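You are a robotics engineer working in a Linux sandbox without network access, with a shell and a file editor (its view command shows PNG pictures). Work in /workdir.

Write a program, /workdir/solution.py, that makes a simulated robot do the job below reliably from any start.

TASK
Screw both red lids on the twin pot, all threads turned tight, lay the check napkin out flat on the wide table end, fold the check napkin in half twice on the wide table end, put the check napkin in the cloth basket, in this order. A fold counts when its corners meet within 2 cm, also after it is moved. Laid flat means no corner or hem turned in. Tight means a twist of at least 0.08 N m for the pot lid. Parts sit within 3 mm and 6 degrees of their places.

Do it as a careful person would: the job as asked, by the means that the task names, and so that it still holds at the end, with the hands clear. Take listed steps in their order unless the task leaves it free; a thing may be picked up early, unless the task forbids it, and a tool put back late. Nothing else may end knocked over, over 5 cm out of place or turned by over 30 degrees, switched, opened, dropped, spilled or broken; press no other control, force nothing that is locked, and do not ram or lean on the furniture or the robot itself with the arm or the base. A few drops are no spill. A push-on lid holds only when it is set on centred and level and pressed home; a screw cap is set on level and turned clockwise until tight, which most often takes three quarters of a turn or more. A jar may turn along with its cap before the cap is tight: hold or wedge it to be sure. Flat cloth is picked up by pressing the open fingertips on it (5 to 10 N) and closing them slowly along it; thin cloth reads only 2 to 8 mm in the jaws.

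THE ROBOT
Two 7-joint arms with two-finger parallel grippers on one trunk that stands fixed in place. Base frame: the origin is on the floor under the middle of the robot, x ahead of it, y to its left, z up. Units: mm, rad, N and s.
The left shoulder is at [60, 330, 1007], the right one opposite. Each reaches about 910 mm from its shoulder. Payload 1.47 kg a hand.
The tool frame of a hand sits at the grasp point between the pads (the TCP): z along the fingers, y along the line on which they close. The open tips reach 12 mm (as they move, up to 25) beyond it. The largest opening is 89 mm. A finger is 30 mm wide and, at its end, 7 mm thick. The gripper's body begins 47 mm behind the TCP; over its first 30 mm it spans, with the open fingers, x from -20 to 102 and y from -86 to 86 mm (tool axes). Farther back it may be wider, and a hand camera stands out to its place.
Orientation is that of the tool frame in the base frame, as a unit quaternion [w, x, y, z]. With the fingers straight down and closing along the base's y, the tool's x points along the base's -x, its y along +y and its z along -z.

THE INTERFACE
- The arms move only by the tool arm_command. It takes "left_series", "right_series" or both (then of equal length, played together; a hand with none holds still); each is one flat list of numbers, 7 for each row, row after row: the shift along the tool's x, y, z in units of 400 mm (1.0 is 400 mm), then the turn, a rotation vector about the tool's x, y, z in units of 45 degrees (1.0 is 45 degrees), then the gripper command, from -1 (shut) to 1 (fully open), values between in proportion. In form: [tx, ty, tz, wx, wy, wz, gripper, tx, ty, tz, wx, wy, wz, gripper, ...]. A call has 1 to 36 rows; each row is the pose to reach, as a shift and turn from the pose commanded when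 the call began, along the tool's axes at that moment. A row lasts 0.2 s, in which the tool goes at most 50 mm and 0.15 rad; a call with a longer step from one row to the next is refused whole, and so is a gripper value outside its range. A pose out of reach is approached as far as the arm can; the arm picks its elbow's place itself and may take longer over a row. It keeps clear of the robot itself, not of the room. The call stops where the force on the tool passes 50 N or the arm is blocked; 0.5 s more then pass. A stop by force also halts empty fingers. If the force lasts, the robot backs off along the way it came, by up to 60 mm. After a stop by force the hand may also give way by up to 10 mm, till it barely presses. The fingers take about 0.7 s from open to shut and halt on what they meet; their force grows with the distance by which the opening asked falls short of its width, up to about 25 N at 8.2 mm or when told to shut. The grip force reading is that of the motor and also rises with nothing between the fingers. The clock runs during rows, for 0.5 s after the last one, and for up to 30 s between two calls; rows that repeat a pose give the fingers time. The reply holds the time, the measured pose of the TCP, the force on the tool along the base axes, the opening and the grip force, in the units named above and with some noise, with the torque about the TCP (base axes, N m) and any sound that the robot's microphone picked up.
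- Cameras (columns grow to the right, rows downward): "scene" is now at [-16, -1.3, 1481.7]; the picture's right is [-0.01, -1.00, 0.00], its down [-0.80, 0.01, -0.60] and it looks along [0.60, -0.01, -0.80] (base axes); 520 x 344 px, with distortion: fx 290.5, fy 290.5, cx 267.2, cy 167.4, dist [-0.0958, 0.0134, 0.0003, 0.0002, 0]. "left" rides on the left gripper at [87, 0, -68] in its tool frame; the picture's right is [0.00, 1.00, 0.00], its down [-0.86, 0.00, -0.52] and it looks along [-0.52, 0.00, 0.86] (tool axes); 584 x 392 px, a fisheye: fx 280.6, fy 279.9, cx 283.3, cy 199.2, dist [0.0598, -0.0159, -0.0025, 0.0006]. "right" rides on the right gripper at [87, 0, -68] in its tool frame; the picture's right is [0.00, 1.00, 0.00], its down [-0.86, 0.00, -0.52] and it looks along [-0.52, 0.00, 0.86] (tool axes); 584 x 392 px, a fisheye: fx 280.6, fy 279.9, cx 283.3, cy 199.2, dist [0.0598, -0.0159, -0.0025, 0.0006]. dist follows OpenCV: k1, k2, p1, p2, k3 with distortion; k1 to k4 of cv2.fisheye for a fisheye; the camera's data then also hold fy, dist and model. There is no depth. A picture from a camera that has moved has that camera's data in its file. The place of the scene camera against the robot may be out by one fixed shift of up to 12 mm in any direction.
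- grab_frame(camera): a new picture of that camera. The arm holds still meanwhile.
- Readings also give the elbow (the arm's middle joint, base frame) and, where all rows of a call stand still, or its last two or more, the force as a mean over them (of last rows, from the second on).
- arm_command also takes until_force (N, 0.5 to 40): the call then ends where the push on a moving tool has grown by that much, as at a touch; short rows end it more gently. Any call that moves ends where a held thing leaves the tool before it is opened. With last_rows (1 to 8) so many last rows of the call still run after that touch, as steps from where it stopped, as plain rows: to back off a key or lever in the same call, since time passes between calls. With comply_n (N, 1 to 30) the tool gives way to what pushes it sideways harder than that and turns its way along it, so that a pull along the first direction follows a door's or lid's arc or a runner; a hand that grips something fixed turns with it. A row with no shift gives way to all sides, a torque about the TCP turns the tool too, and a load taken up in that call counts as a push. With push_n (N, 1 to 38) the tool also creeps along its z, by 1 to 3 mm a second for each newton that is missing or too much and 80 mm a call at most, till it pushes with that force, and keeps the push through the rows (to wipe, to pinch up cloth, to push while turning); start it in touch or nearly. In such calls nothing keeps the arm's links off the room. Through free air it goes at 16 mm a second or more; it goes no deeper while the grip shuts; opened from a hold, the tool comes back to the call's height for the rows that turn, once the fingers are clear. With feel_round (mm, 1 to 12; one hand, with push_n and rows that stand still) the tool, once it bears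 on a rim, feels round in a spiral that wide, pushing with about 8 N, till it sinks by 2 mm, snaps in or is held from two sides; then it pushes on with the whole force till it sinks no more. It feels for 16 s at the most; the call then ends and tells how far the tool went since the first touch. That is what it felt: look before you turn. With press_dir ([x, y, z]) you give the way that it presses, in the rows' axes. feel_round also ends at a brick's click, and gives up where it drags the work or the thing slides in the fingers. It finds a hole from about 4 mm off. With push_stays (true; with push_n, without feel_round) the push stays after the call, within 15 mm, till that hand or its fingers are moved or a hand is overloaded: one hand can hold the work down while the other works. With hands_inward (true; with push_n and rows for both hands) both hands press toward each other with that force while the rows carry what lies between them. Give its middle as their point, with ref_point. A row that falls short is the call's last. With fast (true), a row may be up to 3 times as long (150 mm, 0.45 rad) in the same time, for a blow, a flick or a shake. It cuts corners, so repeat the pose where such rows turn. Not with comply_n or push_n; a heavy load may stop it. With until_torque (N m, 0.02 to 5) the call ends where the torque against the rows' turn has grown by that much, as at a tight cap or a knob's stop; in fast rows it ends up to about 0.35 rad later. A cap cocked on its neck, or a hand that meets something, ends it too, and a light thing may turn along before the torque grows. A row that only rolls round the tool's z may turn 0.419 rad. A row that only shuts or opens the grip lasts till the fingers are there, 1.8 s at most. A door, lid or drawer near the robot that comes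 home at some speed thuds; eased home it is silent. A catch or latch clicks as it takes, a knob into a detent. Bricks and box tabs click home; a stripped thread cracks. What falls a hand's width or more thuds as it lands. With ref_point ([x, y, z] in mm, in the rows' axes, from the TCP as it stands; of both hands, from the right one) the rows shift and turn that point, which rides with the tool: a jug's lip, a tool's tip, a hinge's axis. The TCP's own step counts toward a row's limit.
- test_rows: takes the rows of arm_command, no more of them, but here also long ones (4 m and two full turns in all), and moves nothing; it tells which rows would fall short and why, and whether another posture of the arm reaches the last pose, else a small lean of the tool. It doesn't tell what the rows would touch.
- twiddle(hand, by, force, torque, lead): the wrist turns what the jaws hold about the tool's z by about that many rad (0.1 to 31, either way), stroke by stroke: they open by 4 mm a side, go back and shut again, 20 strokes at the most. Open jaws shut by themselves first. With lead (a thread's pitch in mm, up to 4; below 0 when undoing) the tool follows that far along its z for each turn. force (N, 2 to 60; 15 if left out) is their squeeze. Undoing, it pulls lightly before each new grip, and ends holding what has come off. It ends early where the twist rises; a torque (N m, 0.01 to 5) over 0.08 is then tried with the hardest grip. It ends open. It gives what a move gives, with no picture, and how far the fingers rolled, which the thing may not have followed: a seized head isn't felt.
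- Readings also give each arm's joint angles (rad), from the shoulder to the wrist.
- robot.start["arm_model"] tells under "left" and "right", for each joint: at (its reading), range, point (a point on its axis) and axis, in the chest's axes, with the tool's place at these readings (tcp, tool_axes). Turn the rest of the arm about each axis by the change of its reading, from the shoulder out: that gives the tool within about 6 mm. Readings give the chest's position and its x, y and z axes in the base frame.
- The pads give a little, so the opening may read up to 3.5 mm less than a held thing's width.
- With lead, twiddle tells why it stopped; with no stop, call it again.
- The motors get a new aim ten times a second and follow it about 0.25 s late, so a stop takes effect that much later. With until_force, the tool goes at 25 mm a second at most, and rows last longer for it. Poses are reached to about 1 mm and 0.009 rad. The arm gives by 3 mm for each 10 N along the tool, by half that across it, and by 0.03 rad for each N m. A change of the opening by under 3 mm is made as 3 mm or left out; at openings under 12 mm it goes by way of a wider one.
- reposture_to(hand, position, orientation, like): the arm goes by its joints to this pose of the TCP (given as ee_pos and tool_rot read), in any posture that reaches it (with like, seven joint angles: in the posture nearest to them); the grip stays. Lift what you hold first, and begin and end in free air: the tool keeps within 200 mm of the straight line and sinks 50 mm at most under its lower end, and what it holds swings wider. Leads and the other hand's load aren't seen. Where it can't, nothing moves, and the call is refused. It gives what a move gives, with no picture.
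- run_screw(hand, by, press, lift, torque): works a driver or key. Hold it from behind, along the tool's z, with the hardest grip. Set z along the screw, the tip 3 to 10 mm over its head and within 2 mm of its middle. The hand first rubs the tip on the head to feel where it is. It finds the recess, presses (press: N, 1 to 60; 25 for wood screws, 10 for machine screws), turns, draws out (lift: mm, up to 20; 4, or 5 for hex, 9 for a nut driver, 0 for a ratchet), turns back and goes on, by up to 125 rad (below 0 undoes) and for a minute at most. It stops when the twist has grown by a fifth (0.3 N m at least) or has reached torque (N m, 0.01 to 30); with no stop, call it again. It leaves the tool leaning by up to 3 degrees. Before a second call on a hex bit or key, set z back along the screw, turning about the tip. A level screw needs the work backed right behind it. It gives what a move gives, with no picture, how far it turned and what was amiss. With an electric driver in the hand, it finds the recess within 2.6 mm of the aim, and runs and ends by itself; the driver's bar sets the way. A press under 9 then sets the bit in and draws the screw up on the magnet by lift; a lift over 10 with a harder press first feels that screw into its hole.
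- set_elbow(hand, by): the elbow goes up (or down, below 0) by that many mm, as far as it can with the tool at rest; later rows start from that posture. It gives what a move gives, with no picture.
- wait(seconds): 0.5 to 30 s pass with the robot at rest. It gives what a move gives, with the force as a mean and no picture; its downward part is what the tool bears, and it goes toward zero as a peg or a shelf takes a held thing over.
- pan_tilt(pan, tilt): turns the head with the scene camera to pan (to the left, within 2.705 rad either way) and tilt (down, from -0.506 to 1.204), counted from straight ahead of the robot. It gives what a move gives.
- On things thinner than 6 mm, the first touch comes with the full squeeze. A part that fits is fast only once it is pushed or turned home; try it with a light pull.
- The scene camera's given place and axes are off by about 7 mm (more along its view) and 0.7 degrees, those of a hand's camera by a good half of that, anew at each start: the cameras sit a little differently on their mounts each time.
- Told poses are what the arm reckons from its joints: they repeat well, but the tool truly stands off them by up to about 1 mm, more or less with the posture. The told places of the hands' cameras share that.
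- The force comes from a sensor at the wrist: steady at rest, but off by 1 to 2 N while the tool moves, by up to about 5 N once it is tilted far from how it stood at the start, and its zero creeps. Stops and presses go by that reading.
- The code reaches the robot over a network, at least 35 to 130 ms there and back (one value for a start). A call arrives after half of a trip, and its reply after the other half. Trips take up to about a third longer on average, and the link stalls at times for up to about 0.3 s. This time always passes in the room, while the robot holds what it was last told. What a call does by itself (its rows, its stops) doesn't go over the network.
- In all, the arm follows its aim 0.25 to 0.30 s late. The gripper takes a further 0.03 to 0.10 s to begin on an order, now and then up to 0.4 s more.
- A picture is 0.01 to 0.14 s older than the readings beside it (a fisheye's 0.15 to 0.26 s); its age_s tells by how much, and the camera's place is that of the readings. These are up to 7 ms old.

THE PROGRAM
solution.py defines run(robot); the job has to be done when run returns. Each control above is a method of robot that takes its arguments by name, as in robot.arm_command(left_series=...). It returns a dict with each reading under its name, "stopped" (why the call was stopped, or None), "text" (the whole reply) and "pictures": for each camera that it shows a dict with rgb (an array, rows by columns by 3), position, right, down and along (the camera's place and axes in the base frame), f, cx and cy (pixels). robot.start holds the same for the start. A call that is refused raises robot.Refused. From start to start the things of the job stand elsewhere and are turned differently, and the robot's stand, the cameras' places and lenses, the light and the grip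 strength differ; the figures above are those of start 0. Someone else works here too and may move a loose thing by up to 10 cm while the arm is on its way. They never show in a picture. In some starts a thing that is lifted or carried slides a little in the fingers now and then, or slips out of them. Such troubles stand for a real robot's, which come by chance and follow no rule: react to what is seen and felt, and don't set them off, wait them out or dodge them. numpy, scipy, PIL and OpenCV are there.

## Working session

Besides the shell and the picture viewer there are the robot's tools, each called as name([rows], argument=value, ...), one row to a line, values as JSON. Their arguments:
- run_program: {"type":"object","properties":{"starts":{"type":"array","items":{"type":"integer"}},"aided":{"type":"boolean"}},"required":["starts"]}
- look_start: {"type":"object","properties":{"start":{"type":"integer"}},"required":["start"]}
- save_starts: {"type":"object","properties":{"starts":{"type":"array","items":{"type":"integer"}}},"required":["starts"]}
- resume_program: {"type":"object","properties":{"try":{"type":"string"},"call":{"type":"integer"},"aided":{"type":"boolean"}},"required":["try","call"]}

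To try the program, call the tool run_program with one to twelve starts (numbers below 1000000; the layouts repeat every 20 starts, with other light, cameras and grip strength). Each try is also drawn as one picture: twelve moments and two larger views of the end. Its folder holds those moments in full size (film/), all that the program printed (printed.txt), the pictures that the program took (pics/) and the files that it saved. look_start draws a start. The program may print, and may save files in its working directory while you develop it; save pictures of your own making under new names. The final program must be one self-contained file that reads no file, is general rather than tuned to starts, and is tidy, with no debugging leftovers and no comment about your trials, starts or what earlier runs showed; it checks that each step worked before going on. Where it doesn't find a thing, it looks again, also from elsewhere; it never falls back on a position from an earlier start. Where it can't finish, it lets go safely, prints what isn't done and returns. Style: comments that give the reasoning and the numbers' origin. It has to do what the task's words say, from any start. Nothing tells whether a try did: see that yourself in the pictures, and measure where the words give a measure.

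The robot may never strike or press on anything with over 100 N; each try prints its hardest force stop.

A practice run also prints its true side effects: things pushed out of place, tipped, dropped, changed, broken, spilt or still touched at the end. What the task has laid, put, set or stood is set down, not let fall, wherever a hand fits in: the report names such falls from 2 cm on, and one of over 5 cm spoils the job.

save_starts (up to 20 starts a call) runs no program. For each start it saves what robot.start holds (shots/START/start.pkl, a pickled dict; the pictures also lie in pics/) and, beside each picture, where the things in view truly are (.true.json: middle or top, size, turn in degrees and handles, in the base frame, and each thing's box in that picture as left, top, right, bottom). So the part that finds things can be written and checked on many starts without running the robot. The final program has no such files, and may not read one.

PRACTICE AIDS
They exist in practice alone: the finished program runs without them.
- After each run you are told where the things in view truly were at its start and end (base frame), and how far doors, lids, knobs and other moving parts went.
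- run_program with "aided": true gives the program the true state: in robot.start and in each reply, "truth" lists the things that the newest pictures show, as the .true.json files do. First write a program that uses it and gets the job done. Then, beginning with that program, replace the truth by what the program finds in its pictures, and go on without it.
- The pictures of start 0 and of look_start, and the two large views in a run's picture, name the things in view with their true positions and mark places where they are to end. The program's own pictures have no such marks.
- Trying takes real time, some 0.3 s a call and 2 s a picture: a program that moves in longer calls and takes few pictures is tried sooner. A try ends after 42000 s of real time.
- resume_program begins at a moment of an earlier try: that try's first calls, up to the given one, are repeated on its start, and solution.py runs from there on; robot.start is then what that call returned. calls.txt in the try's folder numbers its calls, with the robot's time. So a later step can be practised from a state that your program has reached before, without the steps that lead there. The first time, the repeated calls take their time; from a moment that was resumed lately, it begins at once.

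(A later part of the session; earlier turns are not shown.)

```bash
cd /workdir; cat src/10_head.py src/20_camera.py src/30_body.py
```

```text
"""Screw the lids on the twin pot, then spread, fold and put away the check napkin.

Lengths are mm, angles degrees unless named otherwise; places are in the base frame.
"""
from contextlib import suppress
from copy import copy
from dataclasses import dataclass, replace
from itertools import combinations, permutations, product

import cv2
import numpy as np
from scipy import ndimage
from scipy.optimize import least_squares
from scipy.spatial.transform import Rotation

# Sizes of the furniture and the things, as measured. Their places are always looked for.
TABLE_Z = 720.0                    # height of the table top
TABLE_DEPTH = 360.0                # of the wide table end, front to back
TRAY_FLOOR, TRAY_HEIGHT = 4.0, 12.0
LID_RADIUS, LID_HEIGHT = 29.0, 14.0
RIM_RADIUS = 24.4                  # middle of the thin rim of a pot's neck
RIM_Z = TABLE_Z + TRAY_FLOOR + 70.0
NECK_SPACING = 82.0
BASKET_SIZE, BASKET_HEIGHT, BASKET_FLOOR = np.array([260.0, 200.0]), 35.0, 4.0
LONG, SHORT = 410.0, 273.0         # the napkin's hems
CHECK = 30.3                       # its pattern's period
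MIDDLE_OFF_WHITE = 6.1             # from the middle of a white stripe to the napkin's
DIAGONAL = float(np.hypot(LONG, SHORT))

# The robot.
SIDE = {"left": 1, "right": -1}    # sign of y on that hand's side
OTHER = {"left": "right", "right": "left"}
OPEN = 89.0
TIP = 25.0                         # shut fingertips lie this far past the TCP
FINGER_WIDTH, FINGER_THICKNESS = 30.0, 7.0


class Setback(Exception):
    """A step did not work; the caller looks again and retries."""


def unit(vector):
    vector = np.asarray(vector, float)
    return vector / np.linalg.norm(vector)


def heading(angle):
    """Level unit vector(s) at that angle from the base's x."""
    angle = np.radians(angle)
    return np.stack([np.cos(angle), np.sin(angle)], -1)


def bearing(vector):
    return float(np.degrees(np.arctan2(vector[1], vector[0])))


def across(vector):
    """The level vector a quarter turn to the left."""
    return np.array([-vector[1], vector[0]])


def distance(a, b):
    return float(np.linalg.norm(np.subtract(a, b)))


def above(place, height):
    """The point that high over the table top."""
    return np.array([place[0], place[1], TABLE_Z + height])


# ---------------------------------------------------------------- cameras

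# A hand camera's nominal mount in the tool frame: its place, and its right, down and along.
MOUNT_PLACE = np.array([87.0, 0.0, -68.0])
MOUNT_PITCH = 31.2
MOUNT_AXES = Rotation.from_euler("y", -MOUNT_PITCH, degrees=True).apply([[0, 1, 0], [-1, 0, 0], [0, 0, 1]])


class View:
    """A picture with its lens and the camera's place."""

    def __init__(self, picture, place=None, axes=None):
        self.rgb = picture["rgb"]
        self.place = np.array(picture["position"] if place is None else place, float)
        self.axes = np.array([picture[k] for k in ("right", "down", "along")] if axes is None else axes, float)
        self.focal = np.array([picture["f"], picture.get("fy", picture["f"])])
        self.centre = np.array([picture["cx"], picture["cy"]])
        self.dist = np.array(picture["dist"], float)
        self.fisheye = picture["model"] == "fisheye"
        # Pixels that show the room. The fisheye goes dark 310 px from its centre.
        rows, columns = np.indices(self.rgb.shape[:2])
        self.clear = (np.hypot(columns - self.centre[0], rows - self.centre[1]) < 310).astype(np.uint8)

    def project(self, points):
        x, y, z = np.moveaxis((np.asarray(points, float) - self.place) @ self.axes.T, -1, 0)
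        k = self.dist
        if self.fisheye:
            radius = np.hypot(x, y) + 1e-9
            angle = np.arctan2(radius, z)
            scale = angle * np.polyval([k[3], k[2], k[1], k[0], 1], angle ** 2) / radius
            u, v = x * scale, y * scale
        else:
            x, y = x / np.maximum(z, 1e-3), y / np.maximum(z, 1e-3)
            r2 = x * x + y * y
            scale = np.polyval([k[4], k[1], k[0], 1], r2)
            u = x * scale + 2 * k[2] * x * y + k[3] * (r2 + 2 * x * x)
            v = y * scale + 2 * k[3] * x * y + k[2] * (r2 + 2 * y * y)
        return np.stack([u, v], -1) * self.focal + self.centre

    def sample(self, points):
        """Colours at a 2-D array of points, and whether each of them is in sight."""
        pixels = np.clip(self.project(points), -1e4, 1e4).astype(np.float32)
        rgb = cv2.remap(self.rgb.astype(np.float32), pixels, None, cv2.INTER_LINEAR)
        return rgb, cv2.remap(self.clear, pixels, None, cv2.INTER_NEAREST) > 0

    def onto(self, points, z):
        """Where the sight lines through these points meet the level z."""
        rays = np.asarray(points, float) - self.place
        return (self.place + rays * (z - self.place[2]) / rays[..., 2:])[..., :2]

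    def turned(self, axes):
        """The same view in other axes, given as rows."""
        view = copy(self)
        view.place, view.axes = axes @ self.place, self.axes @ axes.T
        return view


def wall_axes(toward):
    """Up, left and back: in these axes a sheet that hangs across that direction lies level."""
    return np.array([[0, 0, 1], [*across(toward), 0], [*-toward, 0]])


class Plan:
    """A view redrawn from straight above, true to scale for things on the level z."""

    def __init__(self, view, centre, half, z, cell=1.0):
        self.view, self.z, self.cell = view, z, cell
        half = np.broadcast_to(half, 2)
        self.origin = np.asarray(centre[:2], float) - half
        self.xy = self.origin + cell * np.moveaxis(np.indices((2 * half / cell).astype(int) + 1), 0, -1)
        self.rgb, self.seen = view.sample(np.dstack([self.xy, np.full(self.xy.shape[:2], z)]))
        # Log ratios to green depend little on light and shade, and a camera's cast shifts them
        # by under 0.08. (redness, blueness): table (1.0, 0.1), tray (-0.7, -0.4), basket
        # (0.2, -0.4), napkin from white (0, -0.1) to yellow (0.15, -0.9). The 4 tames dark noise.
        logs = np.log(cv2.GaussianBlur(self.rgb, (0, 0), 0.8) + 4)
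        self.redness, self.blueness = logs[..., 0] - logs[..., 1], logs[..., 2] - logs[..., 1]

    def index(self, places):
        return (np.asarray(places, float) - self.origin) / self.cell

    def at(self, layer, places):
        """A layer's values at these places; zero off the plan."""
        return ndimage.map_coordinates(layer.astype(np.float32), np.moveaxis(self.index(places), -1, 0), order=1)

    def inside(self, polygon):
        """Mask of the convex hull of these places."""
        mask = np.zeros(self.seen.shape, np.uint8)
        hull = cv2.convexHull(np.round(self.index(polygon)[:, ::-1]).astype(np.int32))
        return cv2.fillConvexPoly(mask, hull, 1) > 0

    def disc(self, diameter):
        size = 2 * int(diameter / self.cell / 2) + 1
        return cv2.getStructuringElement(cv2.MORPH_ELLIPSE, (size, size))

    def opened(self, mask, diameter):
        return cv2.morphologyEx(mask.astype(np.uint8), cv2.MORPH_OPEN, self.disc(diameter)) > 0

    def closed(self, mask, diameter):
        return cv2.morphologyEx(mask.astype(np.uint8), cv2.MORPH_CLOSE, self.disc(diameter)) > 0

    def grown(self, mask, by):
        return cv2.dilate(mask.astype(np.uint8), self.disc(2 * by)) > 0

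    def shrunk(self, mask, by):
        return ~self.grown(~mask, by)

    def mean(self, layer, weight, sigma):
        """A layer's local mean over the masked or weighted cells."""
        total, count = (cv2.GaussianBlur((weight * part).astype(np.float32), (0, 0), sigma / self.cell)
                        for part in (layer, 1))
        return total / (count + 1e-9)

    def area(self, mask):
        return float(mask.sum()) * self.cell ** 2


def best_patch(mask, weight=None):
    """The connected part of a mask that holds the most weight (or area)."""
    labels, count = ndimage.label(mask)
    if not count:
        return mask
    return labels == 1 + np.argmax(ndimage.sum(mask if weight is None else weight, labels, range(1, count + 1)))


def mounted_view(picture, error):
    """A hand camera's view in the tool frame; error is its mount's shift (mm) and turn (rad)."""
    return View(picture, MOUNT_PLACE + error[:3], Rotation.from_rotvec(error[3:]).apply(MOUNT_AXES))


def finger_outline(opening):
    """Points on the open fingers' silhouette, the edges' directions and a point inside (tool frame).

    The four edges of a finger: its end, the end and the rear side of its pad, and its back."""
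    face = opening / 2 + 1.3       # the pad's rounded border lies this far behind its face
    edges = [((15, face + 2, 11), (15, face + 5, 11), 4),
             ((12, face + 0.25, 12), (-10, face + 0.25, 12), 10),
             ((-15, face - 0.15, 8), (-15, face - 0.15, -14), 10),
             ((15, face + 7.5, 10), (15, face + 7.5, -1), 7)]
    rows = [np.array([point, unit(np.subtract(end, start)), (0, face + 2, 0)]) * [1, side, 1]
            for side in (1, -1) for start, end, count in edges for point in np.linspace(start, end, count)]
    return np.moveaxis(np.array(rows), 1, 0)


def find_finger_edges(picture, opening, error, search):
    """Where the fingers' outline shows in a picture: pixels, outward normals and which are good."""
    view = mounted_view(picture, error)
    points, directions, inner = finger_outline(opening)
    pixels = view.project(points)
    normals = (view.project(points + directions) - pixels)[:, ::-1] * [1, -1]
    normals /= np.linalg.norm(normals, axis=1, keepdims=True)
    normals *= np.sign(((pixels - view.project(inner)) * normals).sum(1))[:, None]
    # The fingers are dark and grey; everything behind them is brighter or more colourful.
    rgb = view.rgb.astype(np.float32)
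    vivid = ndimage.gaussian_filter(np.sqrt(2 * rgb.max(2) - rgb.min(2)), 0.7)

    def read(where):
        return ndimage.map_coordinates(vivid, [where[..., 1], where[..., 0]], order=1, mode="nearest")

    shifts = np.moveaxis(np.indices((2 * search + 1,) * 2) - search, 0, -1).reshape(-1, 1, 2)
    for finger in (points[:, 1] > 0, points[:, 1] < 0):
        tried, out = pixels[finger] + shifts, normals[finger]
        score = np.clip(read(tried + 1.5 * out) - read(tried - 1.5 * out), -1, 2)
        score -= 0.15 * np.clip(read(tried - 3 * out) - 8, 0, 9)
        pixels[finger] = tried[score.sum(1).argmax()]
    offsets = np.arange(-3, 3.01, 0.1)
    lines = pixels[:, None] + offsets[:, None] * normals[:, None]
    rise = read(lines + 0.8 * normals[:, None]) ** 2 - read(lines - 0.8 * normals[:, None]) ** 2
    best = rise.argmax(1)
    good = (rise.max(1) > 12) & (best > 0) & (best < len(offsets) - 1)
    return lines[np.arange(len(best)), best], normals, good


def mount_error(picture, opening):
    """How a hand camera really sits, from its own open fingers, and what share of their outline fits.

    Mounts are off by some 4 mm and 0.4 degrees (the weak priors), too much for a lid on its neck."""
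    error, points = np.zeros(6), finger_outline(opening)[0]
    for search in (24, 0):
        pixels, normals, good = find_finger_edges(picture, opening, error, search)

        def misfit(guess):
            gaps = ((mounted_view(picture, guess).project(points) - pixels) * normals).sum(1)
            return np.concatenate([good * gaps, guess[:3] / 4, guess[3:] / 0.005])

        error = least_squares(misfit, error, loss="cauchy", f_scale=0.5 + search / 8,
                              x_scale=[1, 1, 1, 0.005, 0.005, 0.005]).x
    return error, np.mean(good & (np.abs(misfit(error)[:len(good)]) < 0.7))

# ---------------------------------------------------------------- the arms

FINGERS_DOWN = Rotation.from_euler("y", 180, degrees=True)
ROW_SHIFT, ROW_TURN, ROW_ROLL, CALL_ROWS = 45.0, 7.8, 22.0, 36    # a little under the interface's limits
WRIST_BEHIND, WRIST_ASIDE = 247.0, 76.0    # the wrist's centre from the TCP, by the arm model
WRIST_REACH = 625.0                        # the straight arm has 649; the rest keeps the elbow bent


@dataclass(frozen=True)
class Pose:
    """Where a hand's fingertips are, and how it is turned and opened.

    At yaw 180 the jaws close along y and the camera is on the far side; the last joint allows
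    about 175 degrees either way of the arm's bearing plus 180, so yaw isn't wrapped. lean is a
    level vector: how many degrees the fingers point that way off straight down."""
    tip: np.ndarray
    yaw: float = 180.0
    lean: tuple = (0.0, 0.0)
    opening: float = 0.0

    @property
    def rotation(self):
        swing = Rotation.from_rotvec([self.lean[1], -self.lean[0], 0], degrees=True)
        return swing * Rotation.from_euler("z", self.yaw, degrees=True) * FINGERS_DOWN

    @property
    def tcp(self):
        return self.tip - self.rotation.apply([0, 0, TIP])

    def shifted(self, by):
        return replace(self, tip=self.tip + by)

    def toward(self, goal, share):
        def mix(a, b):
            return np.add(a, share * np.subtract(b, a))
        return Pose(mix(self.tip, goal.tip), float(mix(self.yaw, goal.yaw)), mix(self.lean, goal.lean),
                    float(mix(self.opening, goal.opening)))


def drawn_back(opening):
    """By how much open fingertips fall short of TIP: they swing on links of 55 mm."""
    return 55 - np.sqrt(55 ** 2 - (opening / 2 - 9) ** 2)


def shoulder(hand):
    return np.array([60.0, 330.0 * SIDE[hand], 1007.0])


def parked(hand):
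    """To the side, out of the other hand's and the head's way."""
    return Pose(above((350, 440 * SIDE[hand]), 240), opening=OPEN)


def arm_bearing(hand, place):
    return bearing(np.subtract(place[:2], shoulder(hand)[:2]))


def within_reach(hand, pose):
    along = pose.rotation.apply([0, 0, 1])
    offset = pose.tcp - WRIST_BEHIND * along - shoulder(hand)
    aside = np.linalg.norm(np.cross(offset, along)) - WRIST_ASIDE
    return np.hypot(offset @ along, aside) <= WRIST_REACH


def leaning(hand, pose, direction=None):
    """The pose, leant along direction (else away from the shoulder) just enough to be reached."""
    direction = heading(arm_bearing(hand, pose.tip)) if direction is None else np.asarray(direction)
    for extra in range(0, 66, 2):
        leant = replace(pose, lean=np.add(pose.lean, extra * direction))
        if within_reach(hand, leant):
            return leant
    raise Setback("out of the arm's reach")


def jaw_yaw(closing, near):
    """Of the yaws at which the jaws close along that level vector, the one next to near."""
    yaw = bearing(closing) - 90
    return yaw + 180 * round((near - yaw) / 180)


class Body:
    """The robot in terms of fingertip poses, with its latest readings."""

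    def __init__(self, robot):
        self.robot = robot
        self.readings = dict(robot.start)
        self.asked = {hand: min(self.opening(hand), OPEN) for hand in SIDE}
        self.mount = {hand: np.zeros(6) for hand in SIDE}
        self.mount_fit = {hand: 0.0 for hand in SIDE}
        for hand in SIDE:
            if hand in robot.start["pictures"]:
                self.calibrate(hand, robot.start["pictures"][hand])

    def opening(self, hand):
        return self.readings[hand + "_opening"]

    def force(self, hand):
        return np.array(self.readings[hand + "_ft_force"])

    def twist(self, hand):
        """Torque that resists a clockwise turn about the vertical, N m."""
        return self.readings[hand + "_ft_torque"][2]

    def pose(self, hand):
        w, *xyz = self.readings[hand + "_tool_rot"]
        rotation = Rotation.from_quat([*xyz, w])
        along = rotation.apply([0, 0, 1])
        level = max(np.hypot(*along[:2]), 1e-9)
        lean = along[:2] / level * np.degrees(np.arctan2(level, -along[2]))
        tip = np.array(self.readings[hand + "_ee_pos"]) + TIP * along
        yaw = np.degrees((Pose(tip, 0.0, lean).rotation.inv() * rotation).as_rotvec() @ [0, 0, -1])
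        # The last joint tells which full turn the yaw is in.
        rough = arm_bearing(hand, tip) + 180 + SIDE[hand] * np.degrees(self.readings[hand + "_joint angles"][6])
        return Pose(tip, yaw + 360 * round((rough - yaw) / 360), lean, self.asked[hand])

    def move(self, paths, step=ROW_SHIFT, rows=1, rest=0, **options):
        """Take each hand through its list of poses, in step with the other.

        A leg has at least rows rows of at most step mm; rest rows then stand still. Returns whether
        a stop asked for in options came; any other stop is a Setback."""
        last = {hand: self.pose(hand) for hand in paths}
        series = {hand: [] for hand in paths}
        for leg in zip(*paths.values()):
            goals = dict(zip(paths, leg))
            count = max(rows, *(self.rows_needed(last[hand], goals[hand], step) for hand in paths))
            for hand in paths:
                series[hand] += [last[hand].toward(goals[hand], (i + 1) / count) for i in range(count)]
            last = goals
        for hand in paths:
            series[hand] += [last[hand]] * rest
        for first in range(0, len(next(iter(series.values()))), CALL_ROWS):
            parts = {hand: poses[first:first + CALL_ROWS] for hand, poses in series.items()}
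            stopped = self.send(parts, options)
            if stopped and "asked" in stopped:
                return True
            if stopped:
                raise Setback(stopped)
        return False

    @staticmethod
    def rows_needed(start, goal, step):
        shift, tilt = distance(start.tip, goal.tip), distance(start.lean, goal.lean)
        only_rolls = shift == 0 and tilt == 0
        turn = (abs(goal.yaw - start.yaw) + tilt) / (ROW_ROLL if only_rolls else ROW_TURN)
        return int(np.ceil(max(shift / step, turn)))

    def send(self, series, options):
        """One call of arm_command, its rows counted from where the tools stand."""
        arguments = {}
        for hand, poses in series.items():
            start = self.pose(hand)
            back = start.rotation.inv()
            rows = [[*back.apply(pose.tcp - start.tcp) / 400, *(back * pose.rotation).as_rotvec() / (np.pi / 4),
                     np.clip(2 * pose.opening / OPEN - 1, -1, 1)] for pose in poses]
            arguments[hand + "_series"] = np.round(rows, 6).ravel().tolist()
        try:
            reply = self.robot.arm_command(**arguments, **options)
        except self.robot.Refused as refusal:
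            raise Setback(str(refusal)) from refusal
        self.readings.update(reply)
        self.asked.update({hand: poses[-1].opening for hand, poses in series.items()})
        if "out of reach" in reply["text"] and not reply["stopped"] and any(
                distance(self.pose(hand).tip, poses[-1].tip) > 12 for hand, poses in series.items()):
            for hand in series:
                self.straighten(hand)
            return "the arm fell short"
        return reply["stopped"]

    def go(self, hand, *poses, **how):
        return self.move({hand: poses}, **how)

    def grip(self, hands, opening, **how):
        """Change the opening where the hands stand."""
        self.move({hand: [replace(self.pose(hand), opening=opening)] for hand in hands}, **how)

    def way_to(self, hand, goal):
        """Straight up from the table first, then on to the goal."""
        pose = self.pose(hand)
        return [leaning(hand, replace(pose, tip=above(pose.tip, max(pose.tip[2] - TABLE_Z, 110)))), goal]

    def park(self, *hands):
        paths = {hand: self.way_to(hand, parked(hand)) for hand in hands
                 if distance(self.pose(hand).tip, parked(hand).tip) > 20 or self.opening(hand) < OPEN - 2}
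        if paths:
            self.move(paths)
        for hand in hands:
            self.straighten(hand)

    def reposture(self, hand, pose, like):
        """Go to a pose in free air by the joints, in the posture nearest to like; if refused, stay."""
        with suppress(self.robot.Refused):
            self.readings.update(self.robot.reposture_to(
                hand=hand, position=pose.tcp.tolist(), orientation=np.roll(pose.rotation.as_quat(), 1).tolist(),
                like=[float(angle) for angle in like]))

    def straighten(self, hand):
        """Bring the elbow back over the line from shoulder to hand.

        Row by row the elbow wanders sideways, till the first joint would meet its end."""
        joints, pose = self.readings[hand + "_joint angles"], self.pose(hand)
        if abs(joints[2]) > 0.7:
            turn = arm_bearing(hand, pose.tip)
            first, last = SIDE[hand] * np.radians([-turn, pose.yaw - turn - 180])
            self.reposture(hand, pose, [first, 0.2, 0.0, joints[3], 0.0, 1.2, last])

    def picture(self, camera):
        return self.robot.grab_frame(camera=camera)["pictures"][camera]

    def calibrate(self, hand, picture):
        """Keep the best fit of the camera's mount; a finger before a dark ground fits badly."""
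        if self.mount_fit[hand] < 0.9 and self.opening(hand) > OPEN - 2:
            error, fit = mount_error(picture, self.opening(hand))
            if fit > max(self.mount_fit[hand], 0.5):
                self.mount[hand], self.mount_fit[hand] = error, fit

    def look(self, hand):
        """The hand camera's view, placed by the calibrated mount, with the fingers masked out."""
        picture = self.picture(hand)
        self.calibrate(hand, picture)
        local = mounted_view(picture, self.mount[hand])
        tool = View(picture).axes.T @ MOUNT_AXES
        view = View(picture, self.readings[hand + "_ee_pos"] + tool @ local.place, local.axes @ tool.T)
        half = self.opening(hand) / 2
        end = TIP + 1 - drawn_back(2 * half)
        for side in (1, -1):
            corners = [(x, side * (half + y), z) for x in (-18, 18)
                       for y, z in ((-1, end), (11, end), (17, end - 16), (-1, -45), (50, -45))]
            cv2.fillConvexPoly(view.clear, cv2.convexHull(local.project(corners).astype(np.int32)), 0)
        return view

    def viewpoint(self, hand, target, height, yaw=180.0, lean=0.0):
        """A pose whose camera is that high over the target and has it in the picture's clear part.

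        The fingers hide what lies over 11 degrees below the optical axis, so the target goes 12 above."""
        for extra in range(0, 60, 4):
            pose = Pose(np.zeros(3), yaw, lean * -heading(yaw) + extra * heading(arm_bearing(hand, target)), OPEN)
            sight = pose.rotation.apply(Rotation.from_euler("y", 12 - MOUNT_PITCH, degrees=True).apply([0, 0, 1]))
            camera = target + sight * height / sight[2]
            pose = pose.shifted(camera - pose.tcp - pose.rotation.apply(MOUNT_PLACE))
            if within_reach(hand, pose):
                return pose
        raise Setback("no viewpoint within reach")

    def look_at(self, hand, target, height, yaw=180.0, lean=0.0, alone=False):
        """A view of the target from a viewpoint; if alone, the other hand parks meanwhile."""
        paths = {hand: self.way_to(hand, self.viewpoint(hand, target, height, yaw, lean))}
        if alone:
            paths[OTHER[hand]] = self.way_to(OTHER[hand], parked(OTHER[hand]))
        # Two rows of rest: the arm lags 0.3 s and the picture another 0.25 s.
        self.move(paths, rest=2)
        view = self.look(hand)
        for moved in paths:
            self.straighten(moved)
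        return view
```

```bash
cd /workdir; cat src/70_fold.py
```

```text
# ---------------------------------------------------------------- folding

# A pinch raises a crest. Pinched at both ends of its middle line and lifted, the napkin hangs
# doubled with its corners level, and drawn out along the table it lies folded.

DRAG = 60.0          # a lay is this much longer than what hangs
HEEL = 12.0          # a leaning finger touches this far behind the middle of its end


def measure(body, near, floor=0.0):
    """The corners of the folded napkin near that place, seen from as nearly overhead as can be."""
    return mean_corners(two_views(body, near, 380, 16, floor))


def lean_needed(*poses):
    """How far ahead hands must lean to reach all of these poses, each a dict by hand."""
    for extra in range(0, 60, 2):
        if all(within_reach(hand, leant(pose, extra)) for pair in poses for hand, pose in pair.items()):
            return extra
    return np.inf


def leant(pose, extra):
    return replace(pose, lean=np.add(pose.lean, extra * AHEAD))


def in_step(poses):
    """The poses, all leant ahead as far as the farthest needs, so that the hands keep their distance."""
    extra = lean_needed(poses)
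    if extra == np.inf:
        raise Setback("out of the arms' reach")
    return {hand: leant(pose, extra) for hand, pose in poses.items()}


def follow(body, legs, **how):
    legs = [in_step(leg) for leg in legs]
    body.move({hand: [leg[hand] for leg in legs] for hand in legs[0]}, **how)


def carry(body, grips, stations, **how):
    """Take the hands from their grips through stations of (level shift, height, further lean)."""
    follow(body, [{hand: Pose(above(pose.tip[:2] + shift, height), pose.yaw, np.add(pose.lean, lean))
                   for hand, pose in grips.items()} for shift, height, lean in stations], **how)
    check_held(body, *grips)


def press_crest(body, hands, floor, onward):
    """Let go of the standing crest, and press it over onward with the shut fingers.

    While it stands the layers go round a bend, which leaves each 5 mm shorter than the one above."""
    body.grip(hands, 15)
    poses = {hand: body.pose(hand) for hand in hands}
    follow(body, [{hand: pose.shifted(pose.rotation.apply([0, 0, -26])) for hand, pose in poses.items()}], step=9)
    for ahead, height, step in ((-14, 30, 9), (14, 3, 6), (14, 80, 25)):
        follow(body, [{hand: Pose(above(pose.tip[:2] + ahead * onward, floor + height), pose.yaw, pose.lean)
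                       for hand, pose in poses.items()}], step=step)


def lay_doubled(body, grips, length, start, direction, lean):
    """Lift the crest till the halves of that length of cloth hang, shift it by start and lay it out that way."""
    depth, raised = (length - PINCH) / 2, max(pose.tip[2] for pose in grips.values()) - TABLE_Z
    carry(body, grips, [(0, raised + depth + 28, 0), (start, raised + depth + 24, 0)], step=25, rest=2)
    # Hems that land steeply buckle and tuck under, so they graze the table at 1 in 2 and bend back.
    # In the end they slide, which draws all layers taut.
    carry(body, grips, [(start + share * (depth + DRAG) * direction, raised + height, -share ** 2 * lean * direction)
                        for share, height in ((0.22, depth - 10), (0.43, depth - 42), (0.85, depth / 5), (1, 6 + lean / 5))],
          step=16)
    press_crest(body, grips, raised, direction)


def fold_lengthwise(body, layout, corners):
    """Fold the flat napkin into a strip that lies along the table's front edge."""
    near_left, near_right, far_right, far_left = corners
    ends = {"left": (near_left + far_left) / 2, "right": (near_right + far_right) / 2}
    along = unit(ends["left"] - ends["right"])
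    grips = {hand: pinch_pose(layout, hand, end - 22 * SIDE[hand] * along, across(along))
             for hand, end in ends.items()}
    pinch(body, grips)
    start = (layout.front + NEAR_HEM + SHORT / 2 + DRAG - corners[:, 0].mean()) * AHEAD
    lay_doubled(body, grips, SHORT, start, across(along), 15)


def plan_crosswise(layout, hems, crest, along):
    """The grips for the second fold and the y at which its lay starts, with the least lean that reaches.

    The hands stand one behind the other, their cameras turned outward. The near one leans out of
    the far one's way; the arms aren't mirror images, so the left one has to lean more."""
    def grips(far, lean, shift=0.0, height=0.0):
        rows = ((far, hems - 19 * outward, 0, lean),
                (OTHER[far], crest + 3 * outward, 180 * SIDE[far], lean + (7 if far == "left" else 14)))
        return {hand: Pose(above(heel + HEEL * outward + shift * LEFTWARD, height + FINGER_WIDTH / 2 * np.sin(np.radians(tilt))),
                           jaw_yaw(along, 180) + turn, tilt * outward, PINCH) for hand, heel, turn, tilt in rows}

    # The lay is 250 long, and the fingers need 55 more before they are higher than the basket.
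    outward, middle, options = -across(along), layout.spot(0)[1], []
    for far in SIDE:
        for start in np.arange(middle + layout.gap / 2 - 305, middle - layout.gap / 2 + 15, -10):
            extra = lean_needed(*(grips(far, 15, y - hems[1], height)
                                  for y, height in ((hems[1], 215), (start, 215), (start + 250, 6))))
            # Among equals, the arms stay farthest apart where the lay is centred a little to the far hand's side.
            options.append((extra + 10 * (far == "right") + abs(start + 125 - 75 * SIDE[far]) / 100, far, extra, start))
    _, far, extra, start = min(options, default=(0, "", np.inf, 0))
    if extra > 20:
        raise Setback("no room or reach for the second fold")
    return grips(far, 15 + extra), start


def fold_crosswise(body, layout, corners):
    """Fold the strip in half.

    A light, flat pinch takes the upper layer alone. The leaning fingers bear on their heels,
    and pressed hard these drive the lower layer too."""
    near_left, near_right, far_right, far_left = corners
    along = unit(near_left + far_left - near_right - far_right)
    hems, crest = (far_left + far_right) / 2, (near_left + near_right) / 2
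    grips, start = plan_crosswise(layout, hems, crest, along)
    body.move({hand: [leaning(hand, pose.shifted(by)) for by in ([0, 150 * SIDE[hand], 130], [0, 0, 100], [0, 0, 45])]
               for hand, pose in grips.items()}, rest=2)
    # Each degree by which the grips' line is askew parts the corners by 6 mm, so each hand
    # centres itself on the checks under it.
    for hand, pose in grips.items():
        by = Napkin(body.look(hand), pose.tip, 90, TABLE_Z + 3).to_middle(pose.tip[:2], along)
        grips[hand] = pose.shifted([*by * along, 0])
    pinch(body, grips, force=13)
    lay_doubled(body, grips, LONG, (start - hems[1]) * LEFTWARD, along, 0)
    part_hands(body, *SIDE)


# A fold's outline is as much too large as its layers lie askew. With the corners met, the round
# crests make it this large:
STRIP_WIDTH, PACKET_LENGTH = SHORT / 2 + 2, LONG / 2 + 6


def strip_error(corners):
    """How far apart the corners lie after the first fold, whose crest is the near side."""
    near, right, far, left = side_lengths(corners)
    return float(np.hypot(2 * (max(left, right) - STRIP_WIDTH), far - near - 6))


def packet_error(corners):
    """How far apart the corners lie after the second fold, whose crest is the left side."""
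    near, right, far, left = side_lengths(corners)
    return float(np.hypot(2 * (far - PACKET_LENGTH), 1.4 * (right - STRIP_WIDTH)))
```

```bash
cd /workdir; cat src/60_spread.py
```

```text
# ---------------------------------------------------------------- holding the napkin

AHEAD, LEFTWARD = np.array([1.0, 0.0]), np.array([0.0, 1.0])
ANY_WAY = heading(np.arange(0, 180, 15))
HELD = 0.7          # the jaws read 1.6 or more with cloth between them, and 0 without


def overview(body, layout):
    """The napkin from high over the gap, or from other sides if need be; the layout is renewed too."""
    centre = layout.spot(TABLE_DEPTH / 2)
    for hand, height, lean in (("right", 420, 20), ("left", 440, 20), ("right", 520, 28)):
        with suppress(Setback):
            view = body.look_at(hand, above(layout.spot(120), 0), height, lean=lean, alone=True)
            # A napkin that lies on the tray or in the basket may hide them; they then keep their places.
            with suppress(Setback):
                layout.survey(view, centre, (260, 560))
            # The floor is as pale as the napkin's white, so the plan begins behind the front edge.
            return Napkin(view, layout.spot(8 + 210), (210, 520))
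    raise Setback("the napkin is nowhere in view")


def close_look(body, hand, place, alone=False):
    """The napkin round that place, from straight above so that raised cloth isn't seen displaced."""
    return Napkin(body.look_at(hand, above(place, 0), 260, lean=12, alone=alone), place, 170)


def two_views(body, near, height, lean, floor=0.0):
    """The napkin near that place, seen with the camera turned toward the robot and away from it.

    A hand camera's tilt shifts what it sees by up to 10 mm; in the mean of the two views that cancels."""
    hand = "left" if near[1] > 60 else "right"
    back = np.clip(180 - 170 * SIDE[hand], *(arm_bearing(hand, near) + np.array([15, 345])))
    views = [body.look_at(hand, above(near, 0), height, *how, alone=True) for how in ((180, lean), (back, 0))]
    return [Napkin(view, near, (220, 330), TABLE_Z + floor + 2) for view in views]


def mean_corners(views):
    return np.mean([napkin.corners() for napkin in views], 0)


def check_held(body, *hands):
    if any(body.opening(hand) < HELD for hand in hands):
        raise Setback("the napkin is not in the fingers")


def touch_down(body, poses):
    """Bring the fingertips down to just over the cloth; from the basket's height on, by feel."""
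    def at(pose, height):
        return pose.shifted([0, 0, height - drawn_back(pose.opening)])

    body.move({hand: [leaning(hand, at(pose, 100)), at(pose, BASKET_HEIGHT + 10)] for hand, pose in poses.items()}, rows=2)
    if body.move({hand: [at(pose, 6)] for hand, pose in poses.items()}, step=5, until_force=8):
        raise Setback("a finger landed on something")


def pinch(body, poses, force=6):
    """Press the open fingertips on the cloth and close them slowly along it."""
    touch_down(body, poses)
    level = {hand: replace(pose, tip=np.array([*pose.tip[:2], body.pose(hand).tip[2]])) for hand, pose in poses.items()}
    # Slowly is under 5 mm a row, 25 mm a second.
    openings = [PINCH] * 5 + list(np.linspace(PINCH, 0, 8))
    body.move({hand: [replace(pose, opening=opening) for opening in openings] for hand, pose in level.items()}, push_n=force)
    # Friction may hold the jaws ajar till they are off the table; each newton has bent the arm by 0.8 mm.
    body.move({hand: [body.pose(hand).shifted([0, 0, 3 + 0.8 * force])] for hand in poses}, rows=3)
    check_held(body, *poses)


def carried(body, hand, place, height, yaw=None):
    """The hand with its fingertips there, upright or leaning ahead as far as reach demands."""
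    pose = replace(body.pose(hand), tip=above(place, height), lean=(0.0, 0.0))
    return leaning(hand, pose if yaw is None else replace(pose, yaw=yaw), AHEAD)


def carry_both(body, layout, span, stations, yaws=None, aside=0.0, **how):
    """Take both hands, span apart, through stations of (distance behind the front edge, height)."""
    body.move({hand: [carried(body, hand, layout.spot(behind, aside + side * span / 2), height, (yaws or {}).get(hand))
                      for behind, height in stations] for hand, side in SIDE.items()}, **how)
    check_held(body, *SIDE)


def hand_span(body):
    return distance(body.pose("left").tip, body.pose("right").tip)


def let_go(body, *hands, away=(0.0, 0.0)):
    """Open just enough to free the pleat, and rise off it."""
    body.grip(hands, PINCH + 14)
    body.move({hand: [leaning(hand, body.pose(hand).shifted([*away, 60]))] for hand in hands}, step=25)


def part_hands(body, *hands):
    """Hands that stand close move sideways first, or their cameras would meet as they turn."""
    if hands and hand_span(body) < 260:
        body.move({hand: [leaning(hand, body.pose(hand).shifted([0, 260 / len(hands) * SIDE[hand], 50]))] for hand in hands})


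def put_down(body, layout):
    """Lay what is held on the middle of the table, and clear the hands away."""
    holding = [hand for hand in SIDE if body.asked[hand] == 0 and body.opening(hand) >= HELD]
    empty = [hand for hand in SIDE if hand not in holding]
    if empty:
        let_go(body, *empty)
        part_hands(body, *empty)
        body.park(*empty)
    if holding:
        poses = {hand: body.pose(hand) for hand in holding}
        middle = np.mean([pose.tip for pose in poses.values()], 0)
        narrow = min(1.0, (layout.gap - 160) / hand_span(body))
        # Hands that stand close keep the lean that holds their wrists apart.
        close = hand_span(body) < 130
        body.move({hand: [leaning(hand, Pose(above(layout.spot(170) + narrow * (pose.tip - middle)[:2], height),
                                             pose.yaw, np.multiply(close, pose.lean)), AHEAD)
                          for height in (max(middle[2] - TABLE_Z, 70), 20)] for hand, pose in poses.items()}, step=25)
        let_go(body, *holding)
        part_hands(body, *holding)


def recover(body, layout, setback):
    """Say what went wrong and free the hands; a stop on the way leaves them less far to go."""
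    print("napkin:", setback)
    for _ in range(3):
        with suppress(Setback):
            return put_down(body, layout)


# ---------------------------------------------------------------- spreading the napkin

NEAR_HEM = 25.0     # where the spread napkin begins, behind the table's front edge
OVERHANG = 8.0      # the hem then hangs 50 mm over the edge; at 90 its weight would draw the napkin off
# Joint angles that hold a hand level with the elbow up. Left to itself it may swing 300 mm out to the side.
LEVEL_POSTURE = (0.5, 0.1, -0.5, 2.7, 2.0, 1.6, -2.8)


def hang(body, layout, behind, height, yaws=None):
    """Hang the napkin taut between the hands; returns how far apart they then are."""
    poses = {hand: body.pose(hand) for hand in SIDE}
    # Unless told otherwise the hands turn as the line between them does, so that the cloth isn't twisted.
    turn = 90 - bearing(poses["left"].tip - poses["right"].tip)
    yaws = {hand: np.clip(pose.yaw + turn, 70, 290) for hand, pose in poses.items()} | (yaws or {})
    carry_both(body, layout, hand_span(body) - 10, [(150, max(height, 220)), (behind, height)], yaws, step=35)
    carry_both(body, layout, DIAGONAL, [(behind, height)], step=5, until_force=1.5)
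    return hand_span(body)


def pinch_tip(body, layout, hand, near, choose, closings, yaw=None):
    """Pinch the tip that choose picks from a close look near that place.

    With one fingertip on more layers than the other a pinch fails; it is then tried another way."""
    for attempt in range(3):
        napkin = close_look(body, hand, near)
        near = choose(napkin)
        pose = napkin.pinch_near(layout, hand, near, closings, yaw, margin=2 + 4 * attempt)
        with suppress(Setback):
            return pinch(body, {hand: pose})
        let_go(body, hand)
        closings = heading(pose.yaw + np.arange(-45, 46, 15))
    raise Setback("the pinch takes no cloth")


def catch_lowest(body, layout, holder):
    """Hang the napkin from one hand, over the table, and shut the other on its lowest corner."""
    free = OTHER[holder]
    place, toward = np.array([max(layout.front + 100, 620), 0.0]), heading(-65 * SIDE[free])

    def level(tip, back, aside=0):
        return Pose(tip + [*aside * across(toward) - back * toward, 0], 180 + bearing(toward), 95 * toward, OPEN)

    held, height = body.pose(holder), 700
    body.move({holder: [leaning(holder, held.shifted([0, 0, 60])),
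                        leaning(holder, Pose(above(place, height), np.clip(held.yaw, 120, 240)))],
               free: body.way_to(free, parked(free))}, step=35)
    body.reposture(free, level(above(place, 225), 150, -110 * SIDE[free]), LEVEL_POSTURE)
    for attempt in range(4):
        views = []
        for aside in (-110, 110):
            body.go(free, level(above(place, 225), 150, aside * SIDE[free]), rest=3)
            views.append(body.look(free))
        corner, miss = lowest_corner(views, place, toward)
        check_held(body, holder)
        if corner is None:
            height -= 100
        elif miss < 20 + 6 * attempt and distance(corner[:2], place) < 130:
            body.go(free, level(corner + [0, 0, 6], 110), step=35)
            body.go(free, level(corner + [0, 0, 6], -25), step=20)
            body.grip([free], 0, rows=5)
            if body.opening(free) >= HELD:
                return
            body.go(free, level(corner, 150), step=25)
        # Turned, the napkin shows its corners from another side.
        body.go(holder, leaning(holder, Pose(above(place, max(height, 500)), (180, 110, 250, 180)[attempt])))
    raise Setback("the hanging napkin's corner can't be caught")


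def swap_to_flap(body, layout):
    """Lay the stretched diagonal down, and move one hand on to the corner of the upper half.

    The halves hang together. Drawn over the front edge, their corners come last and lie out flat."""
    span = min(hand_span(body) - 40, layout.gap - 45)
    carry_both(body, layout, span, [(-15, 290), (-15, 170), (215, 60), (275, BASKET_HEIGHT + 7)], aside=10, step=25, rest=2)
    flaps = Napkin(View(body.picture("scene")), layout.spot(150), (190, 290))
    grips = {hand: body.pose(hand).tip[:2] for hand in SIDE}
    middle = np.mean(list(grips.values()), 0)

    def flap_corner(napkin, hand):
        """On that hand's side, the point with the longest way round from grip to grip."""
        points = napkin.outline[SIDE[hand] * (napkin.outline[:, 1] - middle[1]) > 15]
        if not len(points):
            raise Setback("the halves don't lie out")
        return points[sum(np.linalg.norm(points - grip, axis=1) for grip in grips.values()).argmax()]

    corners = {hand: flap_corner(flaps, hand) for hand in SIDE}
    hems = {hand: unit(grips[OTHER[hand]] - corner) for hand, corner in corners.items()}
    hand = upper_half(flaps, np.mean(list(corners.values()), 0) + 85 * AHEAD)
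    let_go(body, hand)
    pinch_tip(body, layout, hand, corners[hand], lambda napkin: flap_corner(napkin, hand),
              heading(bearing(hems[hand]) + np.array([90, 80, 100, 70, 110])), bearing(hems[hand]))
    return hand


def upper_half(flaps, overlap):
    """Where the halves overlap, the checks run along the upper one's long hem, 30 degrees off the fold."""
    return max(SIDE, key=lambda hand: flaps.stripes(overlap, heading(-62 * SIDE[hand])))


def hangs_open(body):
    """Whether the head sees the whole napkin hang between the hands, with nothing slung over the hem."""
    axes = wall_axes(AHEAD)
    centre = axes @ (np.mean([body.pose(hand).tip for hand in SIDE], 0) - [0, 0, SHORT / 2])
    return Napkin(View(body.picture("scene")).turned(axes), centre, (190, 260), centre[2]).area > 0.75 * LONG * SHORT


def take_long_hem(body, layout, tip):
    """From a pinch near that place, end with the napkin hanging open by a long hem.

    What hangs lowest is always a corner, and from a corner it is the opposite one."""
    holder = "left" if tip[1] > layout.spot(0)[1] else "right"
    body.park(OTHER[holder])
    pinch_tip(body, layout, holder, tip, lambda napkin: min(napkin.tips(), key=lambda place: distance(place, tip)), ANY_WAY)
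    for _ in range(4):
        catch_lowest(body, layout, holder)
        holder = OTHER[holder]
        # A caught corner leaves the jaws on the camera's side, which so must face the other hand.
        # Each grip lies 15 to 35 mm in from its corner.
        if hang(body, layout, 150, 400, {hand: 180 - 90 * side for hand, side in SIDE.items()}) > DIAGONAL - 60:
            holder = swap_to_flap(body, layout)
            span = hang(body, layout, 260, SHORT + 20, {OTHER[holder]: 180 + 90 * SIDE[holder]})
            if LONG - 90 < span < LONG + 10 and hangs_open(body):
                return
        body.grip([OTHER[holder]], OPEN)
    raise Setback("found no long hem")


def take_near_hem(body, layout, napkin):
    """Pinch the two near corners of a napkin that is spread already."""
    ends = dict(zip(("left", "right"), napkin.corners()))
    along = unit(ends["left"] - ends["right"])
    square = heading(bearing(across(along)) + np.array([0, -10, 10]))
    pinch(body, {hand: napkin.pinch_near(layout, hand, end, square, 180 + 90 * SIDE[hand]) for hand, end in ends.items()})
    hang(body, layout, 260, SHORT + 20)


def lay_back(body, layout):
    """Draw the hanging napkin toward the robot, till the pinched hem can hang over the front edge."""
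    span = hand_span(body) - 6
    carry_both(body, layout, span, [(315, SHORT + 5)], step=35, rest=2)
    carry_both(body, layout, span, [(255, 228), (195, 195), (40, 60), (-OVERHANG, 20)], step=22)
    let_go(body, *SIDE, away=(-10, 0))


def draw_out(body, layout, napkin):
    """Press near the far corners and slide them to their places; the near hem trails over the edge."""
    far = dict(zip(("right", "left"), napkin.corners()[2:]))
    along = unit(far["left"] - far["right"])
    half = min(distance(*far.values()) + 24, LONG + 8) / 2
    ends = {hand: pinch_pose(layout, hand, layout.spot(NEAR_HEM + SHORT - 24, side * (half - 60)), LEFTWARD, yaw=180)
            for hand, side in SIDE.items()}
    starts = {hand: replace(end, tip=np.array([*far[hand] - 60 * SIDE[hand] * along + 24 * across(along), end.tip[2]]))
              for hand, end in ends.items()}
    touch_down(body, starts)
    slide(body, {hand: (ends[hand].tip - starts[hand].tip)[:2] for hand in SIDE})


def slide(body, shifts):
    """Press the fingertips on the cloth under them and slide it over the table, which has less friction."""
    body.move({hand: [body.pose(hand), body.pose(hand).shifted([*shift, 0])] for hand, shift in shifts.items()},
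              rows=5, step=8, push_n=5.5)
    body.move({hand: [leaning(hand, body.pose(hand).shifted([0, 0, 50]))] for hand in shifts}, step=25)


def is_flat(napkin):
    """A hem turned in is a strip of 20 mm or more, and so is the gap at a corner turned in."""
    misfit = np.abs(side_lengths(napkin.corners()) - [LONG, SHORT, LONG, SHORT])
    return napkin.area > 0.96 * LONG * SHORT and misfit.max() < 15 and napkin.corner_gaps().max() < 15


def spread(body, layout):
    """Work from any heap to a napkin that lies open, and return its middle."""
    step, draws = None, 0
    for _ in range(20):
        try:
            napkin = overview(body, layout)
            corners = napkin.corners()
            if draws and corners[2:, 0].min() < layout.front + NEAR_HEM + SHORT - 14:
                draws -= 1
                draw_out(body, layout, napkin)
                continue
            if is_flat(napkin) and corners[:, 0].min() > layout.front + 10:
                return napkin.middle
            draws = 0
            if step is take_long_hem and napkin.area > 0.85 * LONG * SHORT:
                step = take_near_hem
                take_near_hem(body, layout, napkin)
            else:
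                step = take_long_hem
                # Of a napkin that lies folded, the far right corner is a loose one.
                take_long_hem(body, layout, corners[2] if napkin.corner_gaps().max() < 15 else napkin.tips()[0])
            lay_back(body, layout)
            draws = 2
        except Setback as setback:
            recover(body, layout, setback)
            draws = 0
    raise Setback("the napkin doesn't come to lie flat")


def skew(corners):
    """By how much the diagonal from the near left corner is the longer one."""
    return distance(corners[0], corners[2]) - distance(corners[1], corners[3])


def corner_press(layout, hand, corner, inward):
    """The shut hand with the lowest part of its fingertips on that corner, or as near as leaves room to slide."""
    for by, (closing, yaw) in product((7, 12, 17, 22), ((AHEAD, 180 + 90 * SIDE[hand]), (LEFTWARD, 180))):
        with suppress(Setback):
            place = corner + [7, by] * inward
            lean = pinch_pose(layout, hand, place, closing, 0, yaw).lean
            tilt = np.hypot(*lean)
            pose = pinch_pose(layout, hand, place + 12 * lean / max(tilt, 10), closing, 0, yaw)
            if (tilt == 0 or closing is LEFTWARD) and layout.has_room(pose.shifted([0, -6 * inward[1], 0])):
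                return pose
    raise Setback("no room to press a corner")


def iron(body, layout, corners, tucked, ends, stretch):
    """Press two opposite corners flat, and then slide each that far outward.

    A tip that stands up is brushed outward. One that is tucked down props up a little tent,
    which is pressed inward so that the tip stays where it is."""
    paths, shifts = {}, {}
    for hand, index in ends.items():
        inward = np.sign(corners.mean(0) - corners[index])
        press = corner_press(layout, hand, corners[index], inward)
        first, second = ((-3, 12), (6, 3)) if tucked[index] else ((12, 6), (-1, 4))
        paths[hand] = [press.shifted([*by * inward, height]) for by, height in (first, second)]
        shifts[hand] = stretch * unit(corners[index] - corners.mean(0)) - 6 * tucked[index] * inward
    touch_down(body, {hand: path[0].shifted([0, 0, -6]) for hand, path in paths.items()})
    body.move({hand: path[1:] for hand, path in paths.items()}, rows=4)
    slide(body, shifts)


def smooth(body, layout, middle):
    """Make the open napkin square and its corners flat, and return the corners.

    The weave keeps some skew from hanging by a diagonal, and the tips keep their creases:
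    a curled one would turn in as the hem lands in a fold."""
    diagonals = [{"left": 0, "right": 2}, {"left": 3, "right": 1}]
    for attempt in range(4):
        views = two_views(body, middle, 410, 0)
        corners = mean_corners(views)
        # Each corner is judged in the view from across the napkin, where only a tent looks blunt:
        # 25 to 28 wide over a tip that is tucked in, 16 to 21 over one that only points down.
        widths = np.array([views[index // 2].bluntness(corner) for index, corner in enumerate(corners)])
        longer, shorter = diagonals if skew(corners) > 0 else diagonals[::-1]
        if attempt and abs(skew(corners)) < 5 + 2 * attempt and widths.max() < 23:
            return corners
        if attempt < 3:
            if not attempt or widths[list(longer.values())].max() >= 23:
                iron(body, layout, corners, widths > 16, longer, 0)
            # As one diagonal grows, the other shrinks by as much.
            iron(body, layout, corners, widths > 16, shorter, 1 + abs(skew(corners)) / 4)
    raise Setback("a corner doesn't come to lie flat")
```

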